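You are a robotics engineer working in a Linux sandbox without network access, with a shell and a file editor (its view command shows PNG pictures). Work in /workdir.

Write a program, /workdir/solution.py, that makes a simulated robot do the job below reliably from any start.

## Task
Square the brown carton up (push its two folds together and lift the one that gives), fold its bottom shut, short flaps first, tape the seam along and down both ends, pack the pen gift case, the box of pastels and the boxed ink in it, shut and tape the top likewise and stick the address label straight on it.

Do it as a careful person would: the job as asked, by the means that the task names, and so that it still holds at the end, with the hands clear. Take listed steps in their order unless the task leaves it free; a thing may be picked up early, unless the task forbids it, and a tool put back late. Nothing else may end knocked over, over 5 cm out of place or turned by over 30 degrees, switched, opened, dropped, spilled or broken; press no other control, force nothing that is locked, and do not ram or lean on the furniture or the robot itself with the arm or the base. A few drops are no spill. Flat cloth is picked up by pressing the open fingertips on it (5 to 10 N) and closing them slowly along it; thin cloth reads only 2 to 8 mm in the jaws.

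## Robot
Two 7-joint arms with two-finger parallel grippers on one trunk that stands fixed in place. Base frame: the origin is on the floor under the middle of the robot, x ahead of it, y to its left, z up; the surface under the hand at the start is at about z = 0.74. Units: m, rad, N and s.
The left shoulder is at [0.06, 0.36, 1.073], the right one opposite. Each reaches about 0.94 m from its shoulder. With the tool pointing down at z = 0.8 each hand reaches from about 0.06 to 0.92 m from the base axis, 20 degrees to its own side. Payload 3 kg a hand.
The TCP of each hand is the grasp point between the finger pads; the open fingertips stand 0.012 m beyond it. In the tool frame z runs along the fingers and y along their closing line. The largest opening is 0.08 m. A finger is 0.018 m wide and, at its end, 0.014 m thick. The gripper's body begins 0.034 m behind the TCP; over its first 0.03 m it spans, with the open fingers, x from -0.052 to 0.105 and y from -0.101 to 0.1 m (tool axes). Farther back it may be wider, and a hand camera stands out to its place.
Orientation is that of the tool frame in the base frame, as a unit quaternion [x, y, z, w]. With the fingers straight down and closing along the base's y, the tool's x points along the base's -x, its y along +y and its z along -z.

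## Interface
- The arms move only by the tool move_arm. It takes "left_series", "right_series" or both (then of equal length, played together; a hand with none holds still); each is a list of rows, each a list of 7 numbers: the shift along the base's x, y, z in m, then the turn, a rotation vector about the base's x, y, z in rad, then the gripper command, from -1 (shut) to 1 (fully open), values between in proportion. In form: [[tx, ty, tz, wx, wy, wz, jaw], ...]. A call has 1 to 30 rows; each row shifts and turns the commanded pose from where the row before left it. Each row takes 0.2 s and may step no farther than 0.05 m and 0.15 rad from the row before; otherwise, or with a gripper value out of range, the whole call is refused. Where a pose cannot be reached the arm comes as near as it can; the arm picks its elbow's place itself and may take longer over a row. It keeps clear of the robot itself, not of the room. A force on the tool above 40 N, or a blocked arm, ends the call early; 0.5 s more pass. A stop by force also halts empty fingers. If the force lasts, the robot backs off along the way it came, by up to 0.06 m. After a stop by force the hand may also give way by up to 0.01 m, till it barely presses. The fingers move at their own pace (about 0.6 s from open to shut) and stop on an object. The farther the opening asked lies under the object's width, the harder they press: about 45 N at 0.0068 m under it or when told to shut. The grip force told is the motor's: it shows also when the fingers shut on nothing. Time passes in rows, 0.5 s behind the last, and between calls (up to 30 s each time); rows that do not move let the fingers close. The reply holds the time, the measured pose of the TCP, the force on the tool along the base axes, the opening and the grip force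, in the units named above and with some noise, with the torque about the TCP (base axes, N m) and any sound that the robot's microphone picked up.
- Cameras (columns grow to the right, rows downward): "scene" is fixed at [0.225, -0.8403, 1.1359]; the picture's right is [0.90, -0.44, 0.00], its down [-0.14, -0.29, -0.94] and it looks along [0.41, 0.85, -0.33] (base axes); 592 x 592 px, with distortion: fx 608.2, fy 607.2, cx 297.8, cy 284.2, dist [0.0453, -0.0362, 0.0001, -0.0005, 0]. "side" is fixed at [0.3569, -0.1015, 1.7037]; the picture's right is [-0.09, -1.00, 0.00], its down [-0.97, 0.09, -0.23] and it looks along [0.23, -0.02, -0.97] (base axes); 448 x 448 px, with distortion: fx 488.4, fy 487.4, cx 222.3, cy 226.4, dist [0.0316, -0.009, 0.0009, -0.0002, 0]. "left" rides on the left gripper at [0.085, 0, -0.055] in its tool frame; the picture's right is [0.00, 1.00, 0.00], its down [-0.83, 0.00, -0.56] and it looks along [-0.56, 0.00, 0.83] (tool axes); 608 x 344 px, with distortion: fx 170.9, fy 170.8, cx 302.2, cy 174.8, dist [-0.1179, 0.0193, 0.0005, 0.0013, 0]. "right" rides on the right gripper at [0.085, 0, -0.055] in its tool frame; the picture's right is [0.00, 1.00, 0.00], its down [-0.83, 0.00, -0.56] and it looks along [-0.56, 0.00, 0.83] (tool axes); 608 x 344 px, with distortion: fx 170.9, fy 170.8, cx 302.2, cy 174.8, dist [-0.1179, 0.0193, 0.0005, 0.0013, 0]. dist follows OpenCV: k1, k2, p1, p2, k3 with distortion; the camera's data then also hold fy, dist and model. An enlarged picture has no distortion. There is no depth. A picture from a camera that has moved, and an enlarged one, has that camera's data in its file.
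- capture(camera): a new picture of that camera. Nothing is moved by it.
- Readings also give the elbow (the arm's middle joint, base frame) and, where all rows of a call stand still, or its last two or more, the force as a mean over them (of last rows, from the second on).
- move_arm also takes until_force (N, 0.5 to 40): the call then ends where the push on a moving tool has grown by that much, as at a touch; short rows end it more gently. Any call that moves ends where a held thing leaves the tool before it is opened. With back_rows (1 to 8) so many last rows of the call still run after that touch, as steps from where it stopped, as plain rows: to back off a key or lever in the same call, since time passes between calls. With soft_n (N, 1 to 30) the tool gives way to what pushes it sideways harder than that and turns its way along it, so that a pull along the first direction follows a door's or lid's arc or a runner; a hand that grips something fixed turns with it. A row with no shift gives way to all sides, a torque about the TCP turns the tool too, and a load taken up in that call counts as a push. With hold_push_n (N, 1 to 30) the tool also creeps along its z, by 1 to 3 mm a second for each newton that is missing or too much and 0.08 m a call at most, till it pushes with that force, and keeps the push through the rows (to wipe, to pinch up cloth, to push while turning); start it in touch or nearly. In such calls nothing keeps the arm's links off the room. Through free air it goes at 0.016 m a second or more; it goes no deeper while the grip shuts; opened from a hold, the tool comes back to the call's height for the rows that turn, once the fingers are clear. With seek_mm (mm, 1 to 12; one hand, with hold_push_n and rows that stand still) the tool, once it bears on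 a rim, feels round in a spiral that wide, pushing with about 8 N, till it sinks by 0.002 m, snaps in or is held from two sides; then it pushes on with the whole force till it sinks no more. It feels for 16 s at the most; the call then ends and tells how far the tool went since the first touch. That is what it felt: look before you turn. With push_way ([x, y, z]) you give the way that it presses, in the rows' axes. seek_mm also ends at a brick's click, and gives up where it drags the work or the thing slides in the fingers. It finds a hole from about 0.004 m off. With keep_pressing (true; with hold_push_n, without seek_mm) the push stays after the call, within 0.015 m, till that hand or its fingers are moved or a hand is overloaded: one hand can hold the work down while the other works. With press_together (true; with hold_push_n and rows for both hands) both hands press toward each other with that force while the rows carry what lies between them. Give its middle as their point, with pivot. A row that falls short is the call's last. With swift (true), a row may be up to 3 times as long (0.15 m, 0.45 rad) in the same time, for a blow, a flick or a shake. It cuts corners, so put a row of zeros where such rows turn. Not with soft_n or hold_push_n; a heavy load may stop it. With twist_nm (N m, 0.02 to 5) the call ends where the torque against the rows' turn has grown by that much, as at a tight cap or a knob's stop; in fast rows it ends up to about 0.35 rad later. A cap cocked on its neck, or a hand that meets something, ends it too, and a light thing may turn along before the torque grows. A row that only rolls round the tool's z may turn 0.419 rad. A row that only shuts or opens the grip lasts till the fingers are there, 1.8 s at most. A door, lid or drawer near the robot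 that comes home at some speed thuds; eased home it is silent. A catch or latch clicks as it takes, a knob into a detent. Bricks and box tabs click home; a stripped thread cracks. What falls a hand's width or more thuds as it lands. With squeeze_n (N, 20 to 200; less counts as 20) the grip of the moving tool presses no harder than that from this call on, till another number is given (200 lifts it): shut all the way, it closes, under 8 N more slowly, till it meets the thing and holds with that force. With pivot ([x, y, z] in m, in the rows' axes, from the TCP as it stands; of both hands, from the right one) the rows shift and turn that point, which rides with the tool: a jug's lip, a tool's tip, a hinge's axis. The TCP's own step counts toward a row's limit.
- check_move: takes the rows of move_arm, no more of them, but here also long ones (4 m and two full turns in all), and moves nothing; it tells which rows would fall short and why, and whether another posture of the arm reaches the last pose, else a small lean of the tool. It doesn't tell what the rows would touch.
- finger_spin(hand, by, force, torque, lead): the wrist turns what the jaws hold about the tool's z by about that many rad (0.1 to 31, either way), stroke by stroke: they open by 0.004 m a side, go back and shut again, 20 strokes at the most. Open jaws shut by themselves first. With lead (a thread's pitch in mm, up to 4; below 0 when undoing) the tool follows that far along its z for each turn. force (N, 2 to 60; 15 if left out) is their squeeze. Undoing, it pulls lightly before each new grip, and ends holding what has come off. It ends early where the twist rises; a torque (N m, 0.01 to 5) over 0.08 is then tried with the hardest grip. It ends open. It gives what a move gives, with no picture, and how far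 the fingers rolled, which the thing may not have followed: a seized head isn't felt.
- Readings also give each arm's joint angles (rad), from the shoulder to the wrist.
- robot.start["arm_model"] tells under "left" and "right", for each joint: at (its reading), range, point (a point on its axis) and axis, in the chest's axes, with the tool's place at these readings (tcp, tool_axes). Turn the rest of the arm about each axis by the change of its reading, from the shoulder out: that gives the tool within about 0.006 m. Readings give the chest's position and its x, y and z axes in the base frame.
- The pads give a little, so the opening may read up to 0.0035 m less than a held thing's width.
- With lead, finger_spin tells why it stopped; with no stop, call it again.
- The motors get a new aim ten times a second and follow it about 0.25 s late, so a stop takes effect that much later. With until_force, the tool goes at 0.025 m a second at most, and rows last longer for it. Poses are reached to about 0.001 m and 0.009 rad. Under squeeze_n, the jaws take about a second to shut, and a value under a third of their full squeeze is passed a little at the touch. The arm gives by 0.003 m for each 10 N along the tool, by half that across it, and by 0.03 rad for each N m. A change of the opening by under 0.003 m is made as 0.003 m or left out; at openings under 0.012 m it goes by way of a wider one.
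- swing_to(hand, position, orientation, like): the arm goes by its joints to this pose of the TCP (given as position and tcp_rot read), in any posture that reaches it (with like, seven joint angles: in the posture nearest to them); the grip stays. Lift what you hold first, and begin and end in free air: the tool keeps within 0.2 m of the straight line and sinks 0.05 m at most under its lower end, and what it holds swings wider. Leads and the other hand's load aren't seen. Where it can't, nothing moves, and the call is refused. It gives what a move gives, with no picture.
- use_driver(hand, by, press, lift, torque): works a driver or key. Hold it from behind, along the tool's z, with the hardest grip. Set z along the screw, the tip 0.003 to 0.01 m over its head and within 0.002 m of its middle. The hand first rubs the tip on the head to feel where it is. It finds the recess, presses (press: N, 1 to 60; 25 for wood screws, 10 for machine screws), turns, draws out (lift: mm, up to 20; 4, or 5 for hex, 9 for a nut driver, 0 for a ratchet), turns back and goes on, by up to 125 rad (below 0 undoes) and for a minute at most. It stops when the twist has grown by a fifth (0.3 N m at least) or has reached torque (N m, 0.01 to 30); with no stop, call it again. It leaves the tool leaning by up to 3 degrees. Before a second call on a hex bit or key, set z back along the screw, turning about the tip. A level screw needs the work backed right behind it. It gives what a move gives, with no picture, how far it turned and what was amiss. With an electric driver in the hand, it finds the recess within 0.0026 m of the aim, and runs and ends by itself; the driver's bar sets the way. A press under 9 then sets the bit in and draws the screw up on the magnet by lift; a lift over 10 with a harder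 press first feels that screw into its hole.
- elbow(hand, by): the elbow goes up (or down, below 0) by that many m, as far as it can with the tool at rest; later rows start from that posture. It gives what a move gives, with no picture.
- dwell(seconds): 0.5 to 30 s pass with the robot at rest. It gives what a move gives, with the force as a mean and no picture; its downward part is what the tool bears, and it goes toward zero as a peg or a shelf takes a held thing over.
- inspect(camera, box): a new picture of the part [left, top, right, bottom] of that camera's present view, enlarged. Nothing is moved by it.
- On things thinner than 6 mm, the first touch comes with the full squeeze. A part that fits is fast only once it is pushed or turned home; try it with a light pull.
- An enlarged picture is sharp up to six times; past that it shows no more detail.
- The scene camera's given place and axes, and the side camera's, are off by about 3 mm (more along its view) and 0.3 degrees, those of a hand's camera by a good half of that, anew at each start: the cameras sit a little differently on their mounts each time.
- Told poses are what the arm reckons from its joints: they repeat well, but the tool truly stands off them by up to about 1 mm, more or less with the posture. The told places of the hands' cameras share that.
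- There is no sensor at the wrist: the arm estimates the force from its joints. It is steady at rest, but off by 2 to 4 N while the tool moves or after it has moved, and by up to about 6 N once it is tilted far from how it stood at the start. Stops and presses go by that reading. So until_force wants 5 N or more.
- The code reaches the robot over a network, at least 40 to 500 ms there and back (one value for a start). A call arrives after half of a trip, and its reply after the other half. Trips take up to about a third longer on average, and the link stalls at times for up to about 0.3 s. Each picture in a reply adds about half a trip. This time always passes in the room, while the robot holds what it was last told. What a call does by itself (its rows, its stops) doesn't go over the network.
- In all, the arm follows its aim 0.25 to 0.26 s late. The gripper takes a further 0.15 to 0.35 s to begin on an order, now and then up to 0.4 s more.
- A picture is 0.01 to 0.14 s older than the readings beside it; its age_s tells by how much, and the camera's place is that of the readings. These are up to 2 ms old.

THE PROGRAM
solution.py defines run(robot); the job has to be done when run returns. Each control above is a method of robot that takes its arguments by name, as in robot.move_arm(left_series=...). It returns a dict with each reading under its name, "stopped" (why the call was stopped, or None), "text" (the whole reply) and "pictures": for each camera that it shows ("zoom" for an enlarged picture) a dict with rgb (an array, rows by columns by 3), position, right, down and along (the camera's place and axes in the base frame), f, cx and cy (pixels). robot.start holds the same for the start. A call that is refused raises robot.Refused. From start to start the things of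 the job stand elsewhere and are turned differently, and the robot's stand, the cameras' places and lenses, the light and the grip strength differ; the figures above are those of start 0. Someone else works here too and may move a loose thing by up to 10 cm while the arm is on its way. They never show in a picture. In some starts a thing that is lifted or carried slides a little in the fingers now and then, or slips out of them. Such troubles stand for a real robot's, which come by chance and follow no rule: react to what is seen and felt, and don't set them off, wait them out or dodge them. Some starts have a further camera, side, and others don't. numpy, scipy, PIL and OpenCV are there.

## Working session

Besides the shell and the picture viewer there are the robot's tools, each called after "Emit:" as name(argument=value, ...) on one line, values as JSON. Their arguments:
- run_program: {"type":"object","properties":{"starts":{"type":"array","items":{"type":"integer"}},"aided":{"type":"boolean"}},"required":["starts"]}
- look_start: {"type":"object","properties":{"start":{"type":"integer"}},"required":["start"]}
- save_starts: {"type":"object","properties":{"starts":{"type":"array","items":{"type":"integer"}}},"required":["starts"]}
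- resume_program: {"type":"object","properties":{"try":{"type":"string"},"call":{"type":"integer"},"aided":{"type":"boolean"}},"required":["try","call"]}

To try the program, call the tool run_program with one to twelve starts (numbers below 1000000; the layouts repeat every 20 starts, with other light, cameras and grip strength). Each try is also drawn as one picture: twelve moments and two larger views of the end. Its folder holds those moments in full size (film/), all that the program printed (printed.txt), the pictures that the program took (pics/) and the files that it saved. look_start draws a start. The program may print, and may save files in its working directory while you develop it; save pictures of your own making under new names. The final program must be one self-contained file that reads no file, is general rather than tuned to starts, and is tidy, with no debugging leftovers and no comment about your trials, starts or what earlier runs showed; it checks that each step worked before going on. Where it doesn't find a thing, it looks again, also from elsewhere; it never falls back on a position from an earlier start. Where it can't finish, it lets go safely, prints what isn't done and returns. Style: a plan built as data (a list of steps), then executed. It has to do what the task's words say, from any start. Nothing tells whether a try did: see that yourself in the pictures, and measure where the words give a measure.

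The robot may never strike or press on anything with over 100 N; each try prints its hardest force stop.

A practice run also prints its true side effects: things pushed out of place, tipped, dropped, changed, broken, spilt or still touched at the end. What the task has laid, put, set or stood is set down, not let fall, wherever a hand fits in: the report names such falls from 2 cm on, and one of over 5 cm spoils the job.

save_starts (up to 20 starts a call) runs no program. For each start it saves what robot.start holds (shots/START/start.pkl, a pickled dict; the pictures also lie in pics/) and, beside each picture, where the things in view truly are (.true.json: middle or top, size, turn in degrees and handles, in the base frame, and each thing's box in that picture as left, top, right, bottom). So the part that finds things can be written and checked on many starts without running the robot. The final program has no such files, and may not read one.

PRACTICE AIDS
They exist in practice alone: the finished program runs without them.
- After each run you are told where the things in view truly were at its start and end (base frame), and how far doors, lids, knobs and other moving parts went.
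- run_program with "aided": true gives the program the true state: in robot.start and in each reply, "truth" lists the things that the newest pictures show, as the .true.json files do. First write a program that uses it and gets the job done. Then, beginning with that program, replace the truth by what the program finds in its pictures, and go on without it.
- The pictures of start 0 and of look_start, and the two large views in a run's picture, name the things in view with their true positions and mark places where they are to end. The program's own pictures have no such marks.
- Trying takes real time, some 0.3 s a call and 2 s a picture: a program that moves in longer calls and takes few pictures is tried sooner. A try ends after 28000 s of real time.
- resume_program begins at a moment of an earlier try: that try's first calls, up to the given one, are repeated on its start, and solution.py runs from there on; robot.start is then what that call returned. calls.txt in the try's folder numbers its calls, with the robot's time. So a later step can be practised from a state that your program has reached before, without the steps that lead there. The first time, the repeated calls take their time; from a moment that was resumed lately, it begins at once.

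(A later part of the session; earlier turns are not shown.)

```bash
cd /workdir; head -c 29000 src/g_job.py
```

```text
# ---------------------------------------------------------------- the job

class Job:
    """What is known of the table, and the steps of the job."""

    def __init__(self, robot):
        self.body = Body(robot)
        self.eyes = Eyes(self.body)
        self.room = self.carton = None
        self.working = self.squaring = self.drag = None
        self.gun_spots = {}
        self.taken_from = None

    # ---- looking

    def finder(self, name):
        table = self.room.table
        if name == FLAT:
            return lambda views: find_flat(views, table)
        if name == GUN:
            return lambda views: find_gun(views, table)
        return lambda views: find_good(views, name, lambda point: table.supports(point, 0))

    def find(self, name, hand="left"):
        """Look for a loose thing again."""
        spot = self.room.loose[name].spot
        stations, hands = (AROUND, HANDS) if name == FLAT else (CLOSE, (hand,))
        self.room.loose[name] = self.eyes.search(name, self.finder(name), spot.moved(0.07 * (name == GUN)), stations, hands)
        return self.room.loose[name]

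    def hover(self, name, hand, pose, spot):
        """Bring a hand over a pose in a loose thing's frame and look once more. Gives that frame."""
        above = shifted(pose, 0.08 * Z)
        self.body.travel_alone(spot, hand, above, LOW_TRAVEL)
        self.body.move(spot, 0.04, **{hand: above})
        seen = self.finder(name)([self.eyes.view(hand)])
        if not seen:
            return spot
        self.room.loose[name] = seen
        now = seen.spot._replace(yaw=nearest(seen.spot.yaw, spot.yaw, symmetry(seen)))
        require(now.distance(spot) < 0.02 and abs(now.yaw - spot.yaw) < 20, f"the {name} is not where it was")
        return now

    def observe(self, *shapes):
        """Find the squared carton. True if it has the first of these shapes rather than another."""
        near = self.carton.spot
        self.carton = self.eyes.search(CARTON, lambda views: find_carton(views, shapes, near), near, AROUND)
        return self.carton.shape == shapes[0]

    def survey(self):
        def search(what, finder):
            return self.eyes.search(what, finder, Spot(0.42, -0.17, 0), WIDE)

        table = search("table", find_table)
        flat = search(FLAT, lambda views: find_flat(views, table))
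        leaflet = search("leaflet", lambda views: find_leaflet(views, table, flat.spot))
        label = search("label", lambda views: find_label(views, FEEDER[2], lambda point: table.supports(point, 0)))
        self.room = Room(table, leaflet, label)
        self.room.loose = {FLAT: flat, **{name: search(name, self.finder(name)) for name in (GUN, *GOODS)}}
        self.gun_spots["home"] = self.room.loose[GUN].spot
        self.eyes.calibrate(flat.spot)

    # ---- making room

    def slide(self, hold, way):
        """From over a thing at the first spot, take hold of it and slide it through the others."""
        body, (hand, pose, pinch), start = self.body, hold, way[0]
        body.move(start, 0.04, **{hand: shifted(pose, 0.045 * Z)})
        if pinch:
            body.lower(start, **{hand: pose})
            require(body.grip(hand, 0.0, squeeze_n=20) > 0.002, "the fingers shut on nothing")
        else:
            body.lower(start, **{hand: shifted(pose, 0.008 * Z)})
            require(body.move(start, 0.003, **{hand: shifted(pose, -0.007 * Z)}, until_force=7), "the fingers met nothing")
            body.shift(hand, -0.0025 * Z)
        held = body.aimed(hand, start)
        body.move(BASE, 0.008, 2.5, **{hand: [BASE.inside(spot.pose(held)) for spot in way[1:]]})
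        if pinch:
            body.grip(hand, pose.width)
        body.shift(hand, 0.06 * Z)

    def make_room(self):
        room, squaring, working = self.room, squaring_sweep(), working_sweep()
        self.working = room.working_spot(working)
        self.squaring = room.squaring_spot(squaring, self.working)
        drag = room.drag_way(room.loose[FLAT].spot, self.squaring.moved(FLAT_HALF))
        busy = np.vstack([placed(self.squaring, squaring.low), placed(self.working, working.low), *(placed(spot, FLAT_BALLS) for spot in drag)])
        for name, way, hold in room.clearing(busy, self.working):
            require(self.find(name, hold.hand).spot.distance(way[0]) < 0.02, f"the {name} is not where it was")
            self.slide(hold, [self.hover(name, hold.hand, hold.pose, way[0]), *way[1:]])
            room.loose[name] = room.loose[name]._replace(spot=way[-1])
            require(self.find(name, hold.hand).spot.distance(way[-1]) < 0.02, f"the {name} did not slide along")
        self.gun_spots["aside"] = room.loose[GUN].spot

    def place_flat(self):
        goal = self.squaring.moved(FLAT_HALF)
        for _ in range(3):
            flat = self.find(FLAT).spot
            if flat.distance(goal) < 0.012 and abs(nearest(flat.yaw - goal.yaw, 0)) < 4:
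                return
            self.body.travel_alone(flat, "right", ON_FLAT.pose)
            self.slide(ON_FLAT, [flat, *self.room.drag_way(flat, goal)])
            self.room.loose[FLAT] = Thing(goal)
        raise Trouble("the flat carton does not come to its place")

    # ---- squaring

    def lift_fold(self, frame):
        """Push the two folds together and lift the right one till the creases give."""
        body = self.body
        body.travel(frame, **pair(beside_fold, 0.016, 0.1))
        body.move(frame, 0.04, **pair(beside_fold, 0.016, 0.04))
        body.lower(frame, left=beside_fold(-1, 0.016, 0.006), right=beside_fold(1, 0.016, 0.0035))
        body.shift("left", -0.012 * Z, 0.002, until_force=6)
        left, right = body.aimed("left", frame), beside_fold(1, 0.002, 0.0035)
        body.move(frame, 0.003, left=shifted(left, 0.014 * X), right=right)
        require((body.force("right", frame) - body.force("left", frame))[0] > 12, "the folds are not between the hands")

        def lifted(angle, eased):
            return shifted(right, arc(angle) - arc(2) + eased * X)

        body.move(frame, 0.002, right=lifted(12, 0))
        body.move(frame, 0.003, left=shifted(left, 0.009 * X), right=lifted(12, 0.005))
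        body.move(frame, 0.008, right=[*(lifted(angle, 0.005) for angle in (18, 24, 30, 35)),
                                       *(lifted(angle, 0.009) for angle in (28, 22, 15)), lifted(15, 0.03)])

    def raise_walls(self, frame):
        """Push the lifted fold on till the walls stand, and past that, so that they spring back to square."""
        body = self.body
        body.move(frame, 0.01, right=[fold_on_fingers(11, 0.02, 0.01), fold_on_fingers(11, 0.008)])
        require(body.move(frame, 0.003, right=fold_on_fingers(11, -0.02), until_force=7), "the fold has not come up")
        frame = frame.moved((body.aimed("right", frame).p - fold_on_fingers(11).p)[0])
        left = body.aimed("left", frame)
        point, angles = left.p + left.R @ BACKSTOP, (15, 20, 26, 32, 38, 44, 50, 56, 60, 64, 70, 76, 81, 86)
        body.move(frame, 0.003, right=fold_on_fingers(11, -0.006))
        body.move(frame, 0.01, left=[backstop(angle, point) for angle in angles], right=[fold_on_fingers(angle, -0.005) for angle in angles])
        self.carton = Carton(frame.moved(SLIDE + LENGTH / 2), LYING, 90, (0, 0))
        body.move(frame, 0.003, right=fold_under_hand(86, -0.004))
        require(body.force("right")[2] > 8, "the walls have not come up")
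        body.move(frame, 0.005, left=shifted(backstop(86, point), -0.02 * X))
        body.move(frame, 0.02, left=[shifted(backstop(86, point), vec(-back, 0, up)) for back, up in ((0.04, 0.12), (0.2, 0.2))])
        body.move(frame, 0.008, 3.4, right=[fold_under_hand(angle, np.interp(angle, (97, 115), (-0.004, -0.001))) for angle in range(92, 123, 6)])
        hand = body.aimed("right", frame)
        body.move(frame, 0.003, right=[shifted(hand, arc(angle) - arc(125)) for angle in (130, 135, 140, 145)], until_force=10)
        body.wait(5)
        hand = shifted(body.aimed("right", frame), -arc(135) - 0.001 * Z)
        body.move(frame, 0.008, right=[shifted(hand, arc(angle)) for angle in (130, 124, 118, 112, 106, 100, 95, 90)])
        body.shift("right", 0.01 * Z, 0.003)
        body.move(frame, 0.02, right=[shifted(hand, arc(90) + vec(0.01, 0, 0.03)), shifted(hand, arc(90) + vec(0.1, 0, 0.09))._replace(R=down(0))])

    def square_up(self):
        self.place_flat()
        frame = self.room.loose[FLAT].spot.moved(-FLAT_HALF)
        self.lift_fold(frame)
        self.raise_walls(frame)
        self.observe(LYING)
        require(abs(self.carton.skew - 90) < 10, "the carton is not square")
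        del self.room.loose[FLAT]

    # ---- turning and folding

    def turn_between_hands(self, quarter):
        body, frame = self.body, self.carton.spot
        body.take_posture("level")
        body.move(frame, 0.04, **pair(level_lookout, quarter))
        body.move(frame, **both(clamp, (quarter, 0.03, 0, 0.08), (quarter, 0.018, 0, 0.02)))
        body.move(frame, 0.015, **pair(clamp, quarter, 0.012))
        require(body.move(frame, 0.002, **pair(clamp, quarter, -0.01), until_force=6), "the carton is not between the hands")
        gap = np.mean([side * (body.aimed(hand, frame).p - clamp(side, quarter, 0).p) @ quarter.axis for hand, side in SIDES.items()]) - 0.0027
        body.move(frame, 0.002, **pair(clamp, quarter, gap))
        body.move(frame, 0.005, **pair(clamp, quarter, gap, 0, 0.02))
        body.move(frame, 0.02, 6.3, **both(clamp, *[(quarter, gap, share, 0.02) for share in np.linspace(0, 1, 19)[1:]]))
        body.move(frame, 0.004, **pair(clamp, quarter, gap, 1))
        body.move(frame, 0.005, **pair(clamp, quarter, 0.02, 1))
        body.move(frame, **pair(clamp, quarter, 0.035, 1, 0.08))
        body.move(frame, **pair(level_lookout, quarter))

    def quarter_turn(self, quarter):
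        if not self.observe(quarter.after, quarter.before):
            self.turn_between_hands(quarter)
            require(self.observe(quarter.after, quarter.before), "the carton has not turned over")

    def bring_in_line(self, shape):
        """Slide the carton by a long flap till its seam points at the right shoulder."""
        for _ in range(3):
            self.observe(shape)
            spot = self.carton.spot._replace(yaw=nearest(self.carton.spot.yaw, self.working.yaw + 20, 180))
            self.carton = self.carton._replace(spot=spot)
            if spot.distance(self.working) < 0.012 and abs(spot.yaw - self.working.yaw) < 4:
                return
            self.body.travel_alone(spot, "right", on_flap(shape).pose)
            self.slide(on_flap(shape), [spot.toward(self.working, share) for share in np.linspace(0, 1, 6)])
            self.carton = self.carton._replace(spot=self.working)
        raise Trouble("the carton does not come to its place")

    def fold_short_flaps(self, shape, beyond, seconds):
        """Fold them in beyond the level and hold them there, so that they spring back to it."""
        self.observe(shape)
        body, frame = self.body, self.carton.spot

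        def flaps(angles):
            return both(on_short_flap, *[(shape, angle) for angle in angles])

        body.travel(frame, **pair(on_short_flap, shape, -15, 0.08))
        body.move(frame, 0.04, **pair(on_short_flap, shape, -15, 0.05))
        body.lower(frame, **pair(on_short_flap, shape, -12))
        body.move(frame, 0.01, **flaps(range(0, 127, 7)))
        body.move(frame, 0.002, **flaps(np.linspace(130, beyond, 5)), until_force=10)
        body.wait(seconds)
        body.move(frame, 0.015, **both(on_short_flap, *[(shape, angle) for angle in range(135, 70, -12)], (shape, 70, 0.1)))
        require(self.observe(shape.flaps(shape.upper[0], FOLDED), shape), "the short flaps do not stay in")

    def fold_long_flaps(self, shape):
        self.observe(shape)
        body, frame = self.body, self.carton.spot
        start, away = shape.upper[0] - 15, 0.03 * (shape.upper[0] < 0)
        body.travel(frame, **pair(on_long_flap, shape, start, 0.14, away))
        body.move(frame, 0.03, **pair(on_long_flap, shape, start, 0.05, away))
        body.lower(frame, **pair(on_long_flap, shape, start, 0, away))
        body.move(frame, 0.007, 2.9, **both(on_long_flap, *[(shape, angle) for angle in range(start, 91, 5)]))
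        body.wait(8)
        body.move(frame, 0.015, **both(on_long_flap, *[(shape, angle) for angle in range(80, 29, -10)], (shape, 20, 0.06), (shape, 0, 0.08)))
        require(self.observe(shape.flaps(AJAR, FOLDED), shape) and min(self.carton.long) > 25, "the long flaps do not stay in")

    def splay_long_flaps(self):
        """Bend them outward, so that a hand can reach into the carton."""
        self.observe(UPRIGHT)
        body, frame = self.body, self.carton.spot

        def flaps(angles):
            return both(on_long_flap, *[(UPRIGHT, angle, 0, 0, True) for angle in angles])

        body.travel(frame, **pair(on_long_flap, UPRIGHT, 14, 0.08, 0, True))
        body.move(frame, 0.04, **pair(on_long_flap, UPRIGHT, 14, 0.04, 0, True))
        body.lower(frame, **pair(on_long_flap, UPRIGHT, 14, 0, 0, True))
        body.move(frame, 0.008, **flaps(np.linspace(8, -132, 20)))
        body.wait(3)
        body.move(frame, 0.012, **flaps(np.linspace(-122, -30, 6)))
        require(self.observe(UPRIGHT.flaps(SPLAYED, 0), UPRIGHT), "the long flaps do not stay out")

    # ---- taping

    def take_gun(self):
        body = self.body
        if not body.holds("right"):
            spot = self.hover(GUN, "right", on_gun(), self.find(GUN, "right").spot)
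            body.move(spot, right=on_gun(0.04))
            body.lower(spot, right=on_gun())
            require(0.018 < body.grip("right", 0.0, squeeze_n=200) < 0.027, "the gun's handle is not in the fingers")
            body.move(spot, 0.006, right=on_gun(0.02, 0.0))
            body.move(spot, 0.015, right=on_gun(0.1, 0.0))
            body.move(BASE, 0.02, right=carrying_gun(spot))

    def lay_gun_down(self, where):
        body, spot = self.body, self.gun_spots[where]
        self.take_gun()
        body.move(BASE, 0.02, 4.6, right=carrying_gun(spot))
        body.move(spot, 0.02, right=[on_gun(0.1, 0.0), on_gun(0.012, 0.0)])
        body.move(spot, 0.003, right=on_gun(-0.008, 0.0), until_force=6)
        body.grip("right", on_gun().width)
        body.shift("right", 0.08 * Z)
        self.room.loose[GUN] = Thing(spot)
        lies = self.find(GUN, "right").spot
        require(lies.distance(spot) < 0.025 and abs(nearest(lies.yaw - spot.yaw, 0)) < 12, "the gun is not in its place")

    def feel(self, frame, pose_at, places, back, force):
        """Step the gun through places till it is pushed back with that force. Gives that place."""
        body = self.body
        body.move(frame, 0.004, right=pose_at(places[0]))
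        free = body.force("right", frame) @ back
        for place in places[1:]:
            body.move(frame, 0.004, right=pose_at(place))
            if body.force("right", frame) @ back - free > force:
                return place
        raise Trouble("the gun's roller meets nothing")

    def tape(self, shape):
        """Up the far end, along the seam toward the robot and down the near end, while the left hand holds the flaps."""
        body, roller = self.body, GUN_ROLLER
        if not body.holds("right"):
            self.observe(shape.flaps(AJAR, FOLDED))
        frame = self.carton.spot

        def gun(along, up, lean, aside=0):
            return gun_at(shape, along / 1000, up / 1000, lean, aside / 1000, roller)

        def roll(*places, step=0.004, swing=3.4):
            body.move(frame, step, swing, right=[gun(*place) for place in places])

        self.take_gun()
        body.travel(frame, left=Pose(vec(0, -0.2, TRAVEL), down(0), 0.08))
        roll((0, 100, 0, 120), (-137, 100, -8), (-137, -50, -8), step=0.018, swing=4.6)
        body.reach_under(frame, [astride_flaps(shape, 35, 0.04, 0.08), astride_flaps(shape, 35, 0.04, 0.015)])
        body.move(frame, 0.008, left=[astride_flaps(shape, angle, 0.04) for angle in range(35, 91, 11)])
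        body.move(frame, 0.003, left=astride_flaps(shape, 90, 0.04, -0.009))

        wall = self.feel(frame, lambda along: gun(along, -50, -8), np.arange(-128, -94, 2.5), -X, 5)
        body.heard = ""
        roll((wall, 8, -8), (wall + 3, 19, -8), (-95, 22, -5))
        top = self.feel(frame, lambda up: gun(-95, up, -5), np.arange(20, -4, -2), Z, 5)
        roll((-85, top, -2))
        body.move(frame, 0.02, left=[astride_flaps(shape, 90, 0.04, 0.03), shifted(astride_flaps(shape, 90, 0.04, 0.08), -0.15 * Y)])
        roll((-40, top, 3), (0, top, 6), (50, top, 12), (95, top, 20), (100, top - 5, 50), step=0.008, swing=2.6)
        require("rip" in body.heard, "no tape came off the roll")

        body.move(frame, 0.02, left=[astride_flaps(shape, 90, -0.065, 0.08), astride_flaps(shape, 90, -0.065, 0.01)])
        body.move(frame, 0.004, left=astride_flaps(shape, 90, -0.065, -0.011))
        roll((100, top - 7, 68), (107, top - 8, 68), (112, 16, 68), (126, 5, 68))
        wall = self.feel(frame, lambda along: gun(along, -10, 68), np.r_[126, np.arange(120, 104, -2)], X, 7)
        roll((wall, -40, 68))
        body.heard = ""
        roll((wall + 6, -42, 55), (wall + 8, -43, 42), (wall + 20, -44, 42), (wall + 17, 40, 32), step=0.01, swing=5)
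        require("snap" in body.heard, "the tape is not cut")
        body.move(frame, 0.02, left=[astride_flaps(shape, 90, -0.065, 0.05), Pose(vec(-0.03, -0.2, TRAVEL), down(0), 0.08)])
        roll((100, 100, 20, 40), (0, 100, 0, 120), step=0.02, swing=4.6)

    def check_shut(self, shape):
        require(self.observe(shape.flaps(90, 90), shape.flaps(AJAR, FOLDED)), "the tape does not hold the flaps")

    # ---- packing

    def take_good(self, name):
        body, room = self.body, self.room
        good = self.find(name)
        if room.grasp(name, good, self.carton.spot)[1] < 0:
            way, hold = room.parking(name, placed(self.carton.spot, working_sweep().low), self.carton.spot)
            self.slide(hold, [self.hover(name, hold.hand, hold.pose, way[0]), *way[1:]])
            room.loose[name] = good._replace(spot=way[-1])
            good = self.find(name)
        pose = on_good(name, good.size)
        spot = self.hover(name, "left", pose, room.grasp(name, good, self.carton.spot)[0])
        body.move(spot, left=shifted(pose, 0.025 * Z))
        body.lower(spot, left=pose)
        require(abs(body.grip("left", 0.0, squeeze_n=20) - good.size[1]) < 0.008, f"the {name} is not in the fingers")
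        self.taken_from = spot.pose(pose)
        body.shift("left", 0.03 * Z, 0.01)

    def pack(self, name):
        body, packing = self.body, PACKING[name]
        if not body.holds("left"):
            self.observe(UPRIGHT.flaps(SPLAYED, 0))
            self.room.loose[CARTON] = Thing(self.carton.spot)
            self.take_good(name)
        frame, pose = self.carton.spot, Pose(packing.place, down(packing.yaw), 0.0)
        body.travel(frame, LOW_TRAVEL, 0.02, left=pose)
        body.move(frame, 0.015, left=shifted(pose, 0.03 * Z))
        body.move(frame, 0.005, left=pose, until_force=8)
        require(body.holds("left"), f"the {name} has left the fingers")
        body.grip("left", body.opening("left") + 0.007)
        body.shift("left", 0.03 * Z, 0.008)
        del self.room.loose[name]

    # ---- labelling

    def take_label(self):
        body, room = self.body, self.room
        frame = self.eyes.search("label", lambda views: find_label(views, FEEDER[2], lambda point: room.table.supports(point, 0)), room.label, CLOSE, ("left",))
        body.travel(frame, LOW_TRAVEL, left=at_feeder(-0.11, 0.12, 0.04))
        body.move(frame, left=[at_feeder(-0.11, 0.12, 0.04), at_feeder(-0.1, 0.011, 0.04)])
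        body.lower(frame, left=at_feeder(-0.053, 0.011, 0.04))
        body.grip("left", 0.0, squeeze_n=200)
        body.move(frame, 0.004, left=[at_feeder(-0.05, 0.028), at_feeder(-0.043, 0.065)])
        body.move(frame, 0.008, left=at_feeder(-0.05, 0.13))

    def stick_label(self):
        body = self.body
        self.observe(SEALED)
        frame = self.carton.spot
        self.take_label()
        body.travel(frame, LOW_TRAVEL, 0.02, left=laying_label(0.02, 0.12))
        body.move(frame, 0.015, left=laying_label(0.02, 0.12))
        body.move(frame, 0.004, left=[laying_label(*place) for place in ((0.018, 0.082), (0.03, 0.066), (0.042, 0.048), (0.05, 0.03), (0.052, 0.024))])
        body.grip("left", 0.008)
        body.move(frame, 0.004, left=[laying_label(0.07, 0.026, 0.008), laying_label(0.1, 0.04, 0.008)])
        body.move(frame, 0.015, left=laying_label(0.13, 0.12, 0.008))

    def press_label(self):
        body, carton = self.body, self.carton.spot
        label = self.eyes.search("label", lambda views: find_label(views, 2 * SHUT_END, lambda point: Spot(*point, 0).distance(carton) < 0.08), carton, AROUND)
        frame = label._replace(yaw=nearest(label.yaw, carton.yaw, 180))
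        body.travel_alone(frame, "left", dabbing(0, 0.03))
        for along in (0, -0.022, -0.044, 0.022, 0.044):
            body.move(frame, 0.04, left=dabbing(along, 0.008))
            require(body.move(frame, 0.004, left=dabbing(along, -0.012), until_force=8), "the fingers do not meet the label")
            body.move(frame, left=dabbing(along, 0.008))
        require(abs(frame.yaw - carton.yaw) < 8, "the label is askew")

    # ---- ending, and troubles

    def stand_clear(self):
        self.body.travel(BASE, **PARKED)

    def back_off(self):
        """After a trouble, draw the empty hands back and raise both."""
        body = self.body
        body.settle()
        empty = [hand for hand in HANDS if not (body.holds(hand) and body.aimed(hand).p[2] > 0.06)]
        for hand in empty:
            if body.aim[hand].width < 0.01:
                body.grip(hand, min(body.opening(hand) + 0.02, 0.08))
        if empty:
            body.move(BASE, 0.01, **{hand: shifted(body.aimed(hand), -0.04 * body.aim[hand].R[:, 2]) for hand in empty})
        body.rise()

    def let_go(self):
        """Put back what the hands hold, and leave them clear."""
        body = self.body
        if body.holds("left") and self.taken_from:
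            pose = BASE.inside(self.taken_from)._replace(width=0.0)
            body.travel(BASE, left=pose)
            body.move(BASE, 0.02, left=shifted(pose, 0.03 * Z))
            body.move(BASE, 0.005, left=pose, until_force=6)
            body.grip("left", self.taken_from.width)
        if body.holds("right"):
            self.lay_gun_down("home")
        self.stand_clear()


Step = namedtuple("Step", "says do arguments", defaults=((),))
PLAN = [
    Step("look over the table", Job.survey),
    Step("make room", Job.make_room),
    Step("square the carton up", Job.square_up),
    Step("stand it bottom up", Job.quarter_turn, (STAND_UP,)),
    Step("bring it in line", Job.bring_in_line, (BOTTOM_UP,)),
    Step("fold the bottom's short flaps", Job.fold_short_flaps, (BOTTOM_UP, 160, 0.5)),
    Step("fold the bottom's long flaps", Job.fold_long_flaps, (BOTTOM_UP.flaps(0, FOLDED),)),
    Step("tape the bottom", Job.tape, (BOTTOM_UP,)),
    Step("lay the gun aside", Job.lay_gun_down, ("aside",)),
    Step("see that the bottom stays shut", Job.check_shut, (BOTTOM_UP,)),
    Step("tip the carton on its end", Job.quarter_turn, (TIP_OVER,)),
    Step("set it upright", Job.quarter_turn, (SET_UPRIGHT,)),
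    Step("bring it in line again", Job.bring_in_line, (UPRIGHT,)),
    Step("open the top wide", Job.splay_long_flaps),
    *(Step(f"pack the {name}", Job.pack, (name,)) for name in GOODS),
    Step("fold the top's short flaps", Job.fold_short_flaps, (UPRIGHT.flaps(SPLAYED, 0), 146, 12)),
    Step("fold the top's long flaps", Job.fold_long_flaps, (UPRIGHT.flaps(SPLAYED, FOLDED),)),
    Step("tape the top", Job.tape, (UPRIGHT,)),
    Step("put the gun back", Job.lay_gun_down, ("home",)),
    Step("see that the top stays shut", Job.check_shut, (UPRIGHT,)),
    Step("stick the label on", Job.stick_label),
    Step("press the label down", Job.press_label),
    Step("take the hands away", Job.stand_clear),
]
ATTEMPTS = 4


def attempt(robot, says, action, *arguments):
    """True if the action went through; else its trouble is printed."""
    try:
        action(*arguments)
    except (Trouble, robot.Refused) as trouble:
        print(f"{says}: {trouble}")
        return False
    return True


def perform(robot, job, step):
    for _ in range(ATTEMPTS):
        if attempt(robot, step.says, step.do, job, *step.arguments):
            return True
        attempt(robot, "back off", job.back_off)
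    return False


def run(robot):
    job = Job(robot)
    for index, step in enumerate(PLAN):
        if not perform(robot, job, step):
            attempt(robot, "let go", job.let_go)
            print("Not done:", "; ".join(later.says for later in PLAN[index:]))
            return
    print("Done.")
```

```bash
cd /workdir; cat src/b_vision.py src/d_find.py
```

```text
# ---------------------------------------------------------------- vision

# Colours are log(R/G), log(G/B) and log(brightness), less those of the table.
# Each thing has a test for its pixels and a direction in which it stands out at its outline.
Colour = namedtuple("Colour", "test contrast")
BROWN = Colour(lambda r, b, v: (r > 0.22) & (r < 0.58) & (b > 0.05) & (b < 0.6), vec(1, 0.5, 0))
ORANGE = Colour(lambda r, b, v: (r > 0.52) & (b > 0.42), vec(0.5, 0.5, 0))
GREEN = Colour(lambda r, b, v: (r < -0.17) & (b > -0.1) & (v < -0.15), vec(-0.5, 0.1, -0.3))
BLUE = Colour(lambda r, b, v: (b + r < -0.36) & (b < -0.22), vec(-0.4, -0.8, -0.1))
PAPER = Colour(lambda r, b, v: (abs(r - 0.14) < 0.09) & (abs(b + 0.05) < 0.13) & (v > -0.05), vec(0.6, 0, 0.3))
TABLE_GREEN = Colour(lambda r, b, v: (0.4 * b - 0.6 * r > -0.05) & (abs(r) < 0.17), vec(-1.8, 1.2, 0))
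GOODS_COLOUR = {"pen case": GREEN, "pastels": ORANGE, "ink": BLUE}


def sample(image, pixels):
    """An image's values at these (column, row) places; 0 outside it."""
    flat = pixels.reshape(len(pixels), -1, 2).astype("f4")
    values = cv2.remap(image, flat, None, cv2.INTER_LINEAR)
    return values.reshape(pixels.shape[:-1] + image.shape[2:])


class View:
    """A picture with its lens distortion taken out, as colours relative to the table's."""
    F, SIZE = 200.0, (700, 460)

    def __init__(self, picture, table_colour=None, hidden=()):
        self.position = vec(*picture["position"])
        self.axes = np.array([picture["right"], picture["down"], picture["along"]], float)
        self.centre = vec(*self.SIZE) / 2
        lens = np.array([[picture["f"], 0, picture["cx"] - 0.5], [0, picture.get("fy", picture["f"]), picture["cy"] - 0.5], [0, 0, 1]])
        plain = np.array([[self.F, 0, self.centre[0]], [0, self.F, self.centre[1]], [0, 0, 1]])
        maps = cv2.initUndistortRectifyMap(lens, vec(*picture.get("dist", [0] * 5)), None, plain, self.SIZE, cv2.CV_32FC2)[0]
        rgb = cv2.GaussianBlur(np.asarray(picture["rgb"], "f4"), (0, 0), 0.6) + 2
        logs = np.log(cv2.remap(rgb, maps, None, cv2.INTER_LINEAR, borderMode=cv2.BORDER_REPLICATE))
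        colours = np.dstack([logs[..., 0] - logs[..., 1], logs[..., 1] - logs[..., 2], logs.mean(2)])
        self.valid = cv2.erode(cv2.remap(np.ones(rgb.shape[:2], "u1"), maps, None, cv2.INTER_NEAREST), np.ones((5, 5)))
        for ball in hidden:
            depth = (ball[:3] - self.position) @ self.axes[2]
            if depth > ball[3]:
                middle = self.project(ball[:3]).clip(-9999, 9999)
                cv2.circle(self.valid, middle.astype(int), int(1.25 * self.F * ball[3] / depth), 0, -1)
        self.table_colour = self.find_table_colour(colours, table_colour)
        self.colours = (colours - self.table_colour).astype("f4")

    def find_table_colour(self, colours, known):
        """The first time it is the green that prevails in the middle of the table; later only its brightness changes."""
        if known is None:
            pixels = self.project(np.array(list(product(np.arange(0.4, 0.75, 0.005), np.arange(-0.58, 0.1, 0.005), [TABLE]))))
            seen = sample(colours.astype("f4"), pixels)[sample(self.valid, pixels) > 0]
            green = seen[:, :2] @ (-0.6, 0.4) - (seen[:, 2] < np.percentile(seen[:, 2], 15))
            return np.median(seen[green > np.percentile(green, 75)], axis=0)
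        alike = (abs(colours - known) < (0.04, 0.04, 0.7)).all(2) & (self.valid > 0)
        return np.r_[known[:2], np.median(colours[alike, 2])] if alike.sum() > 1500 else known

    def project(self, points):
        seen = (points - self.position) @ self.axes.T
        return self.centre + self.F * seen[..., :2] / np.maximum(seen[..., 2:], 0.01)

    def mask(self, colour):
        smooth = cv2.GaussianBlur(self.colours, (0, 0), 0.8)
        return (colour.test(*np.moveaxis(smooth, 2, 0)) & (self.valid > 0)).astype("f4")

    def silhouette(self, faces):
        image = np.zeros(self.valid.shape, "u1")
        for corners in self.project(faces):
            cv2.fillConvexPoly(image, np.round(16 * corners.clip(-9999, 9999)).astype("i4"), 1, shift=4)
        return image

    def outline_errors(self, faces_now, faces_nudged, colour, reach):
        """For points on the model's outline: how far the picture's edge lies outside it (pixels),
        how that changes with each nudge, how clear the edge is and how much outline the point stands for."""
        shares = np.linspace(0.06, 0.94, 10)[:, None]

        def along_edges(faces):
            corners = self.project(faces)[:, :, None]
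            return (corners + shares * (np.roll(corners, -1, 1) - corners)).reshape(-1, len(shares), 2)

        points = along_edges(faces_now)
        run = points[:, -1] - points[:, 0]
        length = np.linalg.norm(run, axis=1) + 1e-9
        normal = np.repeat(run[:, ::-1] * (1, -1) / length[:, None], len(shares), 0)
        points, length = points.reshape(-1, 2), np.repeat(length, len(shares))
        sides = sample(self.silhouette(faces_now), points[:, None] + normal[:, None] * vec(-2, 2)[:, None]).astype(int)
        normal *= (sides[:, :1] - sides[:, 1:])
        seen = sample(self.valid, points[:, None] + normal[:, None] * vec(-3, 3)[:, None]).min(1)
        keep = (sides[:, 0] != sides[:, 1]) & (seen > 0) & (length > 2)
        if keep.sum() < 8:
            return None
        points, normal = points[keep], normal[keep]
        offsets = np.arange(-reach - 1.5, reach + 1.6, 0.5)
        profile = sample((self.colours @ colour.contrast).astype("f4"), points[:, None] + normal[:, None] * offsets[:, None])
        drop, offsets = profile[:, :-4] - profile[:, 4:], offsets[2:-2]
        best = np.argmax((np.minimum(drop, 0.25) + 0.1 * drop) * np.exp(-0.4 * (offsets / reach) ** 2), 1)
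        peak = np.maximum(drop, 1e-6) ** 2 * (abs(offsets - offsets[best, None]) < 1.6)
        slopes = [((along_edges(faces).reshape(-1, 2)[keep] - points) * normal).sum(1) for faces in faces_nudged]
        clearness = np.clip(drop[np.arange(len(best)), best] / 0.1, 0, 1) ** 2
        return peak @ offsets / peak.sum(1), np.stack(slopes, 1), clearness, np.minimum(length[keep], 120) / 60


Fit = namedtuple("Fit", "spot extra score")


def fit(views, model, colour, spot, extra=(), reaches=(12, 8, 5, 3, 2, 2)):
    """Move a model (its faces, as a function of some angles) till its outline lies on the pictures' edges.

    The score is the share of the outline that found an edge.
    """
    values = vec(*spot, *extra)
    nudges = vec(0.001, 0.001, 0.5, *[1] * len(extra))
    start, score = values.copy(), 0.0

    def faces(numbers):
        return Spot(*numbers[:3]).world(model(*numbers[3:]))

    for reach in reaches:
        now, nudged = faces(values), [faces(values + nudge) for nudge in np.diag(nudges)]
        found = [view.outline_errors(now, nudged, colour, reach) for view in views]
        if not any(found):
            break
        error, slopes, clearness, share = (np.concatenate(part) for part in zip(*filter(None, found)))
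        hold = np.diag([0.002] * 3 + [0.02] * len(extra))
        step = np.zeros(len(values))
        for scale in (reach, reach / 2, reach / 3):
            weight = clearness * share / (1 + ((error - slopes @ step) / scale) ** 2) ** 2
            step = np.linalg.solve(slopes.T * weight @ slopes + hold, slopes.T * weight @ error - hold @ ((values - start) / nudges))
        values += step * nudges
        score = np.average(clearness * (abs(error - slopes @ step) < 1.6), weights=share)
    return Fit(Spot(*values[:3]), values[3:], score)


class TopView:
    """The views laid onto a level plane, as a map of the space before the robot."""
    CELL = 0.003
    XS, YS = np.arange(0.15, 1.1, CELL), np.arange(-0.95, 0.55, CELL)

    def __init__(self, views, height):
        grid = np.dstack([*np.meshgrid(self.XS, self.YS, indexing="ij"), np.full((len(self.XS), len(self.YS)), TABLE + height)])
        self.views, self.pixels = views, [view.project(grid) for view in views]
        slant = np.array([np.hypot(*np.moveaxis(grid - view.position, 2, 0)[:2]) for view in views])
        slant[np.array([sample(view.valid, pixels) for view, pixels in zip(views, self.pixels)]) == 0] = 9
        self.steepest = slant.argmin(0)

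    def mask(self, colour, any_view=False):
        masks = np.array([sample(view.mask(colour), pixels) > 0.5 for view, pixels in zip(self.views, self.pixels)])
        return (masks.any(0) if any_view else np.take_along_axis(masks, self.steepest[None], 0)[0]).astype("u1")

    def patches(self, colour, close=3, thin=2, any_view=False):
        """The (x, y) points of each patch of a colour, the largest first."""
        mask = cv2.morphologyEx(self.mask(colour, any_view), cv2.MORPH_CLOSE, np.ones((close, close)))
        count, labels, stats, _ = cv2.connectedComponentsWithStats(cv2.morphologyEx(mask, cv2.MORPH_OPEN, np.ones((thin, thin))))
        order = 1 + np.argsort(-stats[1:, cv2.CC_STAT_AREA])[:12]
        return [np.argwhere(labels == i) * self.CELL + (self.XS[0], self.YS[0]) for i in order]


def rectangle(points):
    """The smallest rectangle round the points: its spot (x along the longer side) and its sides."""
    middle, sides, yaw = cv2.minAreaRect(points.astype("f4"))
    return Spot(*middle, yaw if sides[0] >= sides[1] else yaw + 90), sorted(sides, reverse=True)


# ---------------------------------------------------------------- finding things

class Table(namedtuple("Table", "front left right")):
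    """Where the table top's edges lie."""

    def supports(self, point, inset=0.035):
        return self.front + inset < point[0] < self.front + 0.6 - inset and self.right + inset < point[1] < self.left - inset


Thing = namedtuple("Thing", "spot size", defaults=(None,))
Carton = namedtuple("Carton", "spot shape skew long")
CLEAR = 0.5                                 # a fit with a lower score has found nothing


def best_of(fits, score=lambda found: found.score):
    found = max(fits, key=score, default=None)
    return found if found and score(found) > CLEAR else None


def symmetry(thing):
    """The least turn that leaves a thing as it was."""
    return 360 if thing.size is None else 90 if thing.size[0] == thing.size[1] else 180


def area(patch):
    return len(patch) * TopView.CELL ** 2


def find_table(views):
    patches = TopView(views, 0).patches(TABLE_GREEN, close=5, thin=7)
    if not patches or area(patches[0]) < 0.1:
        return None
    points = np.vstack([patch for patch in patches if area(patch) > 0.2 * area(patches[0])])

    def extent(axis, least):
        values, counts = np.unique(points[:, axis].round(4), return_counts=True)
        return values[counts * TopView.CELL > least][[0, -1]]

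    return Table(extent(0, 0.25)[0], *extent(1, 0.12)[::-1])


def find_flat(views, table):
    """The flat carton; its x runs from the fold that the upper layer's slots are nearer to."""
    patches = [patch for patch in TopView(views, 0.008).patches(BROWN, close=5, thin=15) if area(patch) > 0.04 and table.supports(patch.mean(0), 0)]
    guesses = [Spot(*patch.mean(0), bearing(np.linalg.eigh(np.cov(patch.T))[1][:, 1])) for patch in patches]
    found = best_of(fit(views, lambda: FLAT_FACES, BROWN, guess.moved(yaw=yaw)) for guess in guesses for yaw in (-12, 0, 12))
    if found is None:
        return None

    def slot_darkness(spot):
        grid = np.array([[(x, y, 0.009) for y in (*np.linspace(-0.11, -0.06, 12), *np.linspace(0.06, 0.11, 12))] for x in np.arange(-0.05, -0.019, 0.001)])
        lines = [sample(view.colours[..., 2], view.project(spot.world(grid))).mean(1) for view in views]
        return sum(np.median(line) - line.min() for line in lines)

    return Thing(max(found.spot, found.spot.moved(yaw=180), key=slot_darkness))


def find_leaflet(views, table, flat):
    """The middle of the leaflet's foot; it leans back along its x."""
    top, middle = TopView(views, 0), (table.left + table.right) / 2
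    green, edge = top.mask(TABLE_GREEN), []
    for column in np.flatnonzero(abs(top.YS - middle) < 0.13):
        local = flat.local(np.c_[top.XS, np.full((len(top.XS), 2), top.YS[column])])
        free = (green[:, column] > 0) | ((abs(local[:, 0]) < FLAT_HALF + 0.012) & (abs(local[:, 1]) < OPEN_END + 0.012))
        covered = np.convolve(~free & (top.XS > table.front + 0.2), np.ones(25), "valid") > 23
        if covered.any():
            edge.append((top.XS[covered.argmax() + 1], top.YS[column] - middle))
    if len(edge) < 40:
        return None
    x, y = np.array(edge).T
    slope = np.median((x[25:] - x[:-25]) / (y[25:] - y[:-25]))
    return Spot(np.median(x - slope * y), middle, -np.degrees(np.arctan(slope)))


def label_faces(height):
    return quad(vec(-LABEL[0] / 2, -LABEL[1] / 2, height), LABEL[0] * X, LABEL[1] * Y)[None]


def find_label(views, height, where):
    """The label at this height, among the places that a test allows; its x points away from the robot."""
    patches = [patch for view in views for patch in TopView([view], height).patches(PAPER, thin=3)
               if np.allclose(rectangle(patch)[1], LABEL, atol=0.03) and where(patch.mean(0))]
    found = best_of(fit(views, lambda: label_faces(height), PAPER, rectangle(patch)[0], reaches=(6, 4, 3, 2)) for patch in patches)
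    return found and found.spot._replace(yaw=nearest(found.spot.yaw, 0, 180))


def filled(views, faces, colour):
    """The share of a model's picture that has the colour."""
    inside = [view.mask(colour)[(view.silhouette(faces) > 0) & (view.valid > 0)] for view in views]
    return np.concatenate(inside).mean() if sum(map(len, inside)) else 0.0


def find_good(views, name, where, base=0.0):
    """A good that stands at the height base, on whichever face."""
    colour, (length, width, height) = GOODS_COLOUR[name], GOODS[name]
    sizes = [(length, width, height)] + [(length, height, width)] * (width > height)
    candidates = []
    for patch in TopView(views, base + 0.7 * height).patches(colour, close=7, thin=3, any_view=True):
        if 0.25 < area(patch) / (length * width) < 4.5 and where(patch.mean(0)):
            guess = rectangle(patch)[0]
            for size, yaw in product(sizes, (0, 30, 60) if length == width else (0,)):
                faces = standing(size) + base * Z
                found = fit(views, lambda: faces, colour, guess.moved(yaw=yaw), reaches=(8, 6, 4, 3, 2))
                merit = found.score * min(1.0, filled(views, found.spot.world(faces), colour) / 0.5) - 0.1 * (size != sizes[0])
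                candidates.append((merit, Thing(found.spot, size)))
    found = best_of(candidates, lambda candidate: candidate[0])
    return found and found[1]


def find_gun(views, table):
    """The gun, lying on its side: a long blue handle with a round blue hub near one end."""
    patches = [patch for patch in TopView(views, 0.05).patches(BLUE, thin=3) if area(patch) > 0.001 and table.supports(patch.mean(0), 0)]
    guesses = []
    for handle, hub in product(patches, repeat=2):
        way = hub.mean(0) - handle.mean(0)
        if 0.08 < np.linalg.norm(way) < 0.16 and rectangle(hub)[1][1] > 0.055:
            spot = rectangle(handle)[0]
            guesses.append(Spot(*hub.mean(0), nearest(spot.yaw, bearing(way), 180)).moved(*-GUN_HUB[:2]))
    found = best_of(fit(views, lambda: GUN_BLUE, BLUE, guess, reaches=(8, 5, 3, 2, 2)) for guess in guesses)
    return found and Thing(found.spot)


def find_carton(views, shapes, near):
    """The squared carton, in the one of these shapes that fits best, with its skew and its long flaps' angles."""
    def fitted(shape, spot):
        def faces(skew, *long):
            return shape._replace(upper=(*long, *shape.upper[2:])).faces(skew)

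        found = fit(views, faces, BROWN, spot, (shape.skew, *shape.upper[:2]))
        return found.score, Carton(found.spot, shape, found.extra[0], found.extra[1:])

    def anywhere():
        for shape in shapes:
            for patch in TopView(views, shape.middle).patches(BROWN, close=7, thin=9)[:1]:
                yield from (fitted(shape, Spot(*patch.mean(0), near.yaw + yaw)) for yaw in range(-75, 91, 15))

    def score(candidate):
        return candidate[0]

    found = best_of((fitted(shape, near) for shape in shapes), score) or best_of(anywhere(), score)
    return found and found[1]


# Where the left hand stands to look: ahead of a spot, to the left of it, how it turns its camera
# to face the spot and how high. The right hand mirrors that.
WIDE = [(0, 0.25, 0, TRAVEL), (0.16, 0.27, 0, TRAVEL), (-0.06, 0.3, 25, 0.42)]
AROUND = [(0, 0.16, 90, 0.37), (-0.06, 0.16, 40, TRAVEL), (-0.13, 0.2, 30, 0.4)]
CLOSE = [(-0.1, 0, 0, LOW_TRAVEL), (-0.07, 0.09, 50, LOW_TRAVEL), (0, 0.13, 90, LOW_TRAVEL), (-0.14, 0.04, 10, TRAVEL)]
OPPOSITE = [(-0.05, 0.2, 0, TRAVEL), (0.05, 0.2, 180, TRAVEL)]


class Eyes:
    """The hands' cameras, and what has been learnt about them."""

    def __init__(self, body):
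        self.body = body
        self.table_colour = dict.fromkeys(HANDS)
        self.offset = {hand: np.zeros(3) for hand in HANDS}
        self.last = None

    def view(self, hand):
        hidden = np.vstack([hand_balls(self.body.pose(other)) for other in HANDS])
        view = View(self.body.call("capture", camera=hand)["pictures"][hand], self.table_colour[hand], hidden)
        view.position += self.body.pose(hand).R @ self.offset[hand]
        self.table_colour[hand] = view.table_colour
        return view

    def look(self, spot, station, hands=HANDS):
        """The views from a station, taken anew unless the hands are still there."""
        ahead, aside, turned, height = station
        if not (self.last and self.last[:3] == (self.body.moves, station, hands) and self.last[3].distance(spot) < 0.04):
            poses = {hand: Pose(vec(spot.x + ahead, spot.y - SIDES[hand] * aside, height), down(180 + SIDES[hand] * turned), 0.08) for hand in hands}
            self.body.travel(BASE, height, **{**PARKED, **poses})
            views = [self.view(hand) for hand in hands]
            self.last = (self.body.moves, station, hands, spot, views)
        return self.last[4]

    def search(self, what, finder, spot, stations, hands=HANDS):
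        """Look from one station after another till the finder has its thing."""
        for station in stations:
            found = finder(self.look(spot, station, hands))
            if found:
                return found
        raise Trouble(f"the {what} is not to be seen")

    def calibrate(self, flat):
        """A camera's offset shows with opposite signs when it sees the flat carton from opposite sides."""
        first, second = ([fit([view], lambda: FLAT_FACES, BROWN, flat) for view in self.look(flat, station)] for station in OPPOSITE)
        for hand, a, b in zip(HANDS, first, second):
            offset = (a.spot.world([0, 0, 0]) - b.spot.world([0, 0, 0])) / 2
            if min(a.score, b.score) > CLEAR and np.linalg.norm(offset) < 0.008:
                self.offset[hand] += offset @ self.body.pose(hand).R
```

```bash
cd /workdir; ls runs | tail -15; dev/lg.py 100 180 2>&1 | tail -30; cat runs/100_start15/printed.txt | tail
```

```text
094_start1
094_start2
094_start3
094_start4
094_start5
094_start6
094_start7
094_start8
094_start9
095_start15
096_start15
097_start15
098_start15
099_start15
100_start15
== /workdir/runs/100_start15
180 [399] feel:1388<tape |L 448,-284,922 F-1,2,16 |R 602,-170,1098 F0,2,-6 o22.1/43
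181 [400] feel:1391<tape |L 448,-284,922 F-1,2,16 |R 602,-170,1096 F0,2,-6 o22.1/42
182 [401] feel:1391<tape |L 448,-284,922 F-1,2,16 |R 602,-170,1094 F0,2,-6 o22.1/42
183 [402] feel:1391<tape |L 448,-284,922 F-1,2,16 |R 602,-170,1092 F0,2,-6 o22.1/42
184 [403] feel:1391<tape |L 448,-284,922 F-1,2,16 |R 602,-170,1090 F1,2,-5 o22.1/42
185 [404] feel:1391<tape |L 448,-284,922 F-1,2,16 |R 602,-170,1090 F1,2,2 o22.1/42 heard rip
   185 feel  10
186 [406] tape:1420 |L 448,-284,922 F-1,2,17 |R 586,-181,1092 F0,3,1 o22.1/42
187 [409] tape:1421 |L 360,-161,1000 F0,0,-1
188 [416] tape:1422 |R 404,-313,1096 F2,2,0 o22.1/42 heard rip, rip, rip, rip, rip
189 [420] tape:1422 |R 313,-381,1054 F2,2,-1 o22.1/42 heard rip
190 [424] tape:1425 |L 536,-218,930 F-2,3,0
191 [426] tape:1426 |L 536,-220,922 F-4,2,19
192 [432] tape:1427 |L 536,-220,922 F-2,3,19 |R 260,-418,1014 F1,2,-6 o22.1/42
193 [434] feel:1388<tape |L 536,-220,922 F-2,2,19 |R 260,-418,999 F1,3,-7 o22.1/43
194 [435] feel:1391<tape |L 536,-220,922 F0,3,19 |R 263,-415,998 F-4,1,-5 o22.1/42 heard rip
195 [436] feel:1391<tape |L 537,-219,922 F1,4,19 |R 265,-414,998 F-5,-1,-6 o22.1/42
   195 feel  118
196 [438] tape:1429 |L 537,-219,922 F1,3,19 |R 265,-414,968 F-4,-2,-5 o22.1/42 heard rip, rip
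197 [444] tape:1431 |L 536,-220,922 F-1,1,19 |R 324,-371,1115 F0,3,-6 o22.1/42
## 197 [444] trouble ('tape the bottom', 'the tape is not cut')
tape the bottom: the tape is not cut
stopped
```

```bash
cd /workdir; for r in 097 098 099; do dev/lg.py $r 2>&1 | grep -n -E "tape:|trouble|feel " | tail -14; done; grep -n -i -E "cut|snap" dev/st.py | head -20
```

```text
134:   179 feel  10
135:180 [402] tape:1396 |L 435,-262,922 F0,3,16 |R 572,-157,1092 F1,3,2 o22.1/42
136:181 [405] tape:1397 |L 347,-139,1000 F-2,1,-2
137:182 [412] tape:1398 |R 391,-290,1095 F2,4,1 o22.1/42 heard rip, rip, rip, rip, rip
138:183 [416] tape:1398 |R 299,-357,1054 F3,2,-2 o22.1/42 heard rip, rip
139:184 [420] tape:1401 |L 522,-195,930 F1,1,0
140:185 [422] tape:1402 |L 524,-197,922 F0,3,19
141:186 [428] tape:1403 |L 524,-197,922 F0,2,19 |R 246,-395,1013 F3,1,-4 o22.1/42
145:   189 feel  118
146:190 [434] tape:1405 |L 525,-197,922 F2,2,18 |R 250,-391,969 F-7,-2,-6 o22.1/42
147:191 [439] tape:1407 |L 524,-197,922 F0,2,19 |R 309,-348,1116 F1,2,-6 o22.1/42 heard snap
148:192 [443] tape:1409 |L 375,-55,1081 F0,1,-3 |R 310,-348,1115 F0,2,-7 o22.1/42
149:193 [448] tape:1410 |R 569,-308,1181 F0,2,-6 o22.1/42
166:## 205 [474] trouble ('tip the carton on its end', 'it found no way there; nothing moved')
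163:159 [360] tape:1399 |R 621,-223,1178 F0,3,-6 o22.1/42
164:160 [364] tape:1399 |R 647,-143,1025 F0,3,-7 o22.1/42
165:161 [365] tape:1400 |L 403,-179,1062 F0,1,1 |R 647,-143,1025 F0,2,-7 o22.1/42 SHORT l row 4 (row 4: the arm would meet the other arm; short by 0.026 m and 0
166:162 [366] tape:1401 |L 403,-179,1062 F1,1,1 |R 647,-143,1025 F0,2,-7 o22.1/42 SHORT l row 1 (row 1: the arm would meet the other arm; short by 0.008 m and 0
167:163 [368] tape:1402 |L 404,-179,1062 F1,1,1 |R 647,-143,1025 F1,2,-7 o22.1/42
180:## 175 [381] trouble ('tape the bottom', "the gun's roller meets nothing")
41:def snap_open(b):
106:    b.snap('clamp',at=M+0.05*Z,size=0.6)
117:    b.snap('down',at=M+0.05*Z,size=0.6)
124:        except Exception as e: b.p('ABORT',__import__('traceback').format_exc()[-500:] if not isinstance(e,Abort) else ''); b.snap('abort',at=V(0.5,-0.3,0.85),size=0.7)
147:        b.go(left=[x['left'] for x in ways],right=[x['right'] for x in ways],v=0.02,w=0.11,tag='turn'); b.snap('turn',at=M+0.05*Z,size=0.6); B1=boxfit(b)
150:    b.go(**P(0.02,0.02,90,lift(90)),v=0.005,tag='open'); b.go(**P(0.05,0.05,90,lift(90)+0.15*Z),tag='up'); b.snap('down',at=M+0.05*Z,size=0.6); boxfit(b)
178:        b.go(left=[x['left'] for x in ways],right=[x['right'] for x in ways],v=0.02,w=0.11,tag='turn'); b.snap('turn',at=M+0.05*Z,size=0.6); B1=boxfit(b)
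181:    b.go(**P(0.02,90,lift(90)),v=0.005,tag='open'); b.go(**P(0.05,90,lift(90)+0.15*Z),tag='up'); b.snap('down',at=M+0.05*Z,size=0.6); boxfit(b)
309:    b.go(**P(g,90,lift(90)),v=0.004,tag='down'); joints(b); b.snap('down',at=M,size=0.9)
325:    b.go(**both([P(a) for a in np.linspace(8,to,20)]),v=0.008,tag='out'); b.cam('left'); b.carton(); b.wait(hold); b.snap('splay',at=M,size=0.6)
336:    b.grip('left',W+0.005); b.cam('left'); b.p(b.truth[name]); b.go(left=(q+0.03*Z,),v=0.008); b.go(left=(q+0.16*Z,),squeeze_n=200); b.snap('packed','left',at=M,size=0.3); b.carton()
362:    b.go(**P(-80,out=0.012),v=0.015,tag='beside'); b.snap('beside',at=M,size=0.6)
```

```bash
cd /workdir; grep -l -i "snap" runs/*/printed.txt | tail -20; tail -60 runs/091_start15/solution.py; cat runs/091_start15/printed.txt | tail -40
```

```text
import sys; sys.path.insert(0,'/workdir/dev')
from st import *
@guard
def run(b):
    M=V(0.5097,-0.211,0.79); u,v=dirs(199.5); T=u; top=M[2]+0.0496; G=ingun(0,-1,0.06,0); C=V(M[0],M[1],top)
    P=lambda a,z,psi,s=0:gunpose(C+a/1000*T+z/1000*Z+s*v,T,psi,G)
    H=lambda up:at(M-0.065*u+(0.0496+up)*Z,rv(v,-10)@tool(-Z,u),(0,0,0.012),0.06)
    hold=dict(left=H(-0.011)); b.show=lambda *a,**k:None; line=[]
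    b.go(left=H(0.01),right=(None,)); b.go(**hold,right=(None,),v=0.004)
    def go(*pts,v=0.004,w=0.06,log=True):
        r=b.go(right=[P(*p) for p in pts],v=v,w=w,**hold); F=b.force('right')-V(1,2,-7.5); h=str(r.get('heard') or '')
        s='R'*h.count('rip')+'S'*h.count('snap')
        line.append(f"{pts[-1][0]:.0f},{pts[-1][1]:.0f}:{F@T:.0f}/{F[2]:.0f}"+s if log else s); return F@T,F[2]
    def cut():
        go((121,-42,55),(123,-43,42),v=0.012,w=0.12,log=0); go((135,-44,42),(132,40,32),v=0.012,log=0); go((100,16,50),(90,16,68),v=0.015,w=0.1,log=0)
    def loose(psi=68):
        go((107,2,psi)); go((112,16,psi),(126,5,psi),(126,-10,psi),log=0); go((115,-10,psi)); go((115,-24,68)); go((115,-40,68))
    def feed(psi=68):
        a,z=109,1.5; go((a,z,psi))
        while a<128:
            a+=2; z=max(z-1.7,-10); ft,fz=go((a,z,psi),v=0.002)
            if fz<3.5 and ft<4 and a>112: break
        z=min(z-2,-9); go((a,z,psi),log=0); a-=4; ft,fz=go((a,z-2,psi),v=0.002)
        for z in(-16,-28,-40):
            a+=np.clip((ft-6)*0.5,-2,2); ft,fz=go((a,z,68))
    go((102,16,55),(126,16,55),(126,-42,55)); cut(); line.clear()
    for f in(loose,feed):
        for a0 in(72,77,81,86,90):
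            try: go((a0,16,68),log=0); go((a0,3,68)); f(); cut()
            finally: b.p(f.__name__,*[x for x in line if x]); line.clear()
    b.cam('left'); boxfit(b)
```

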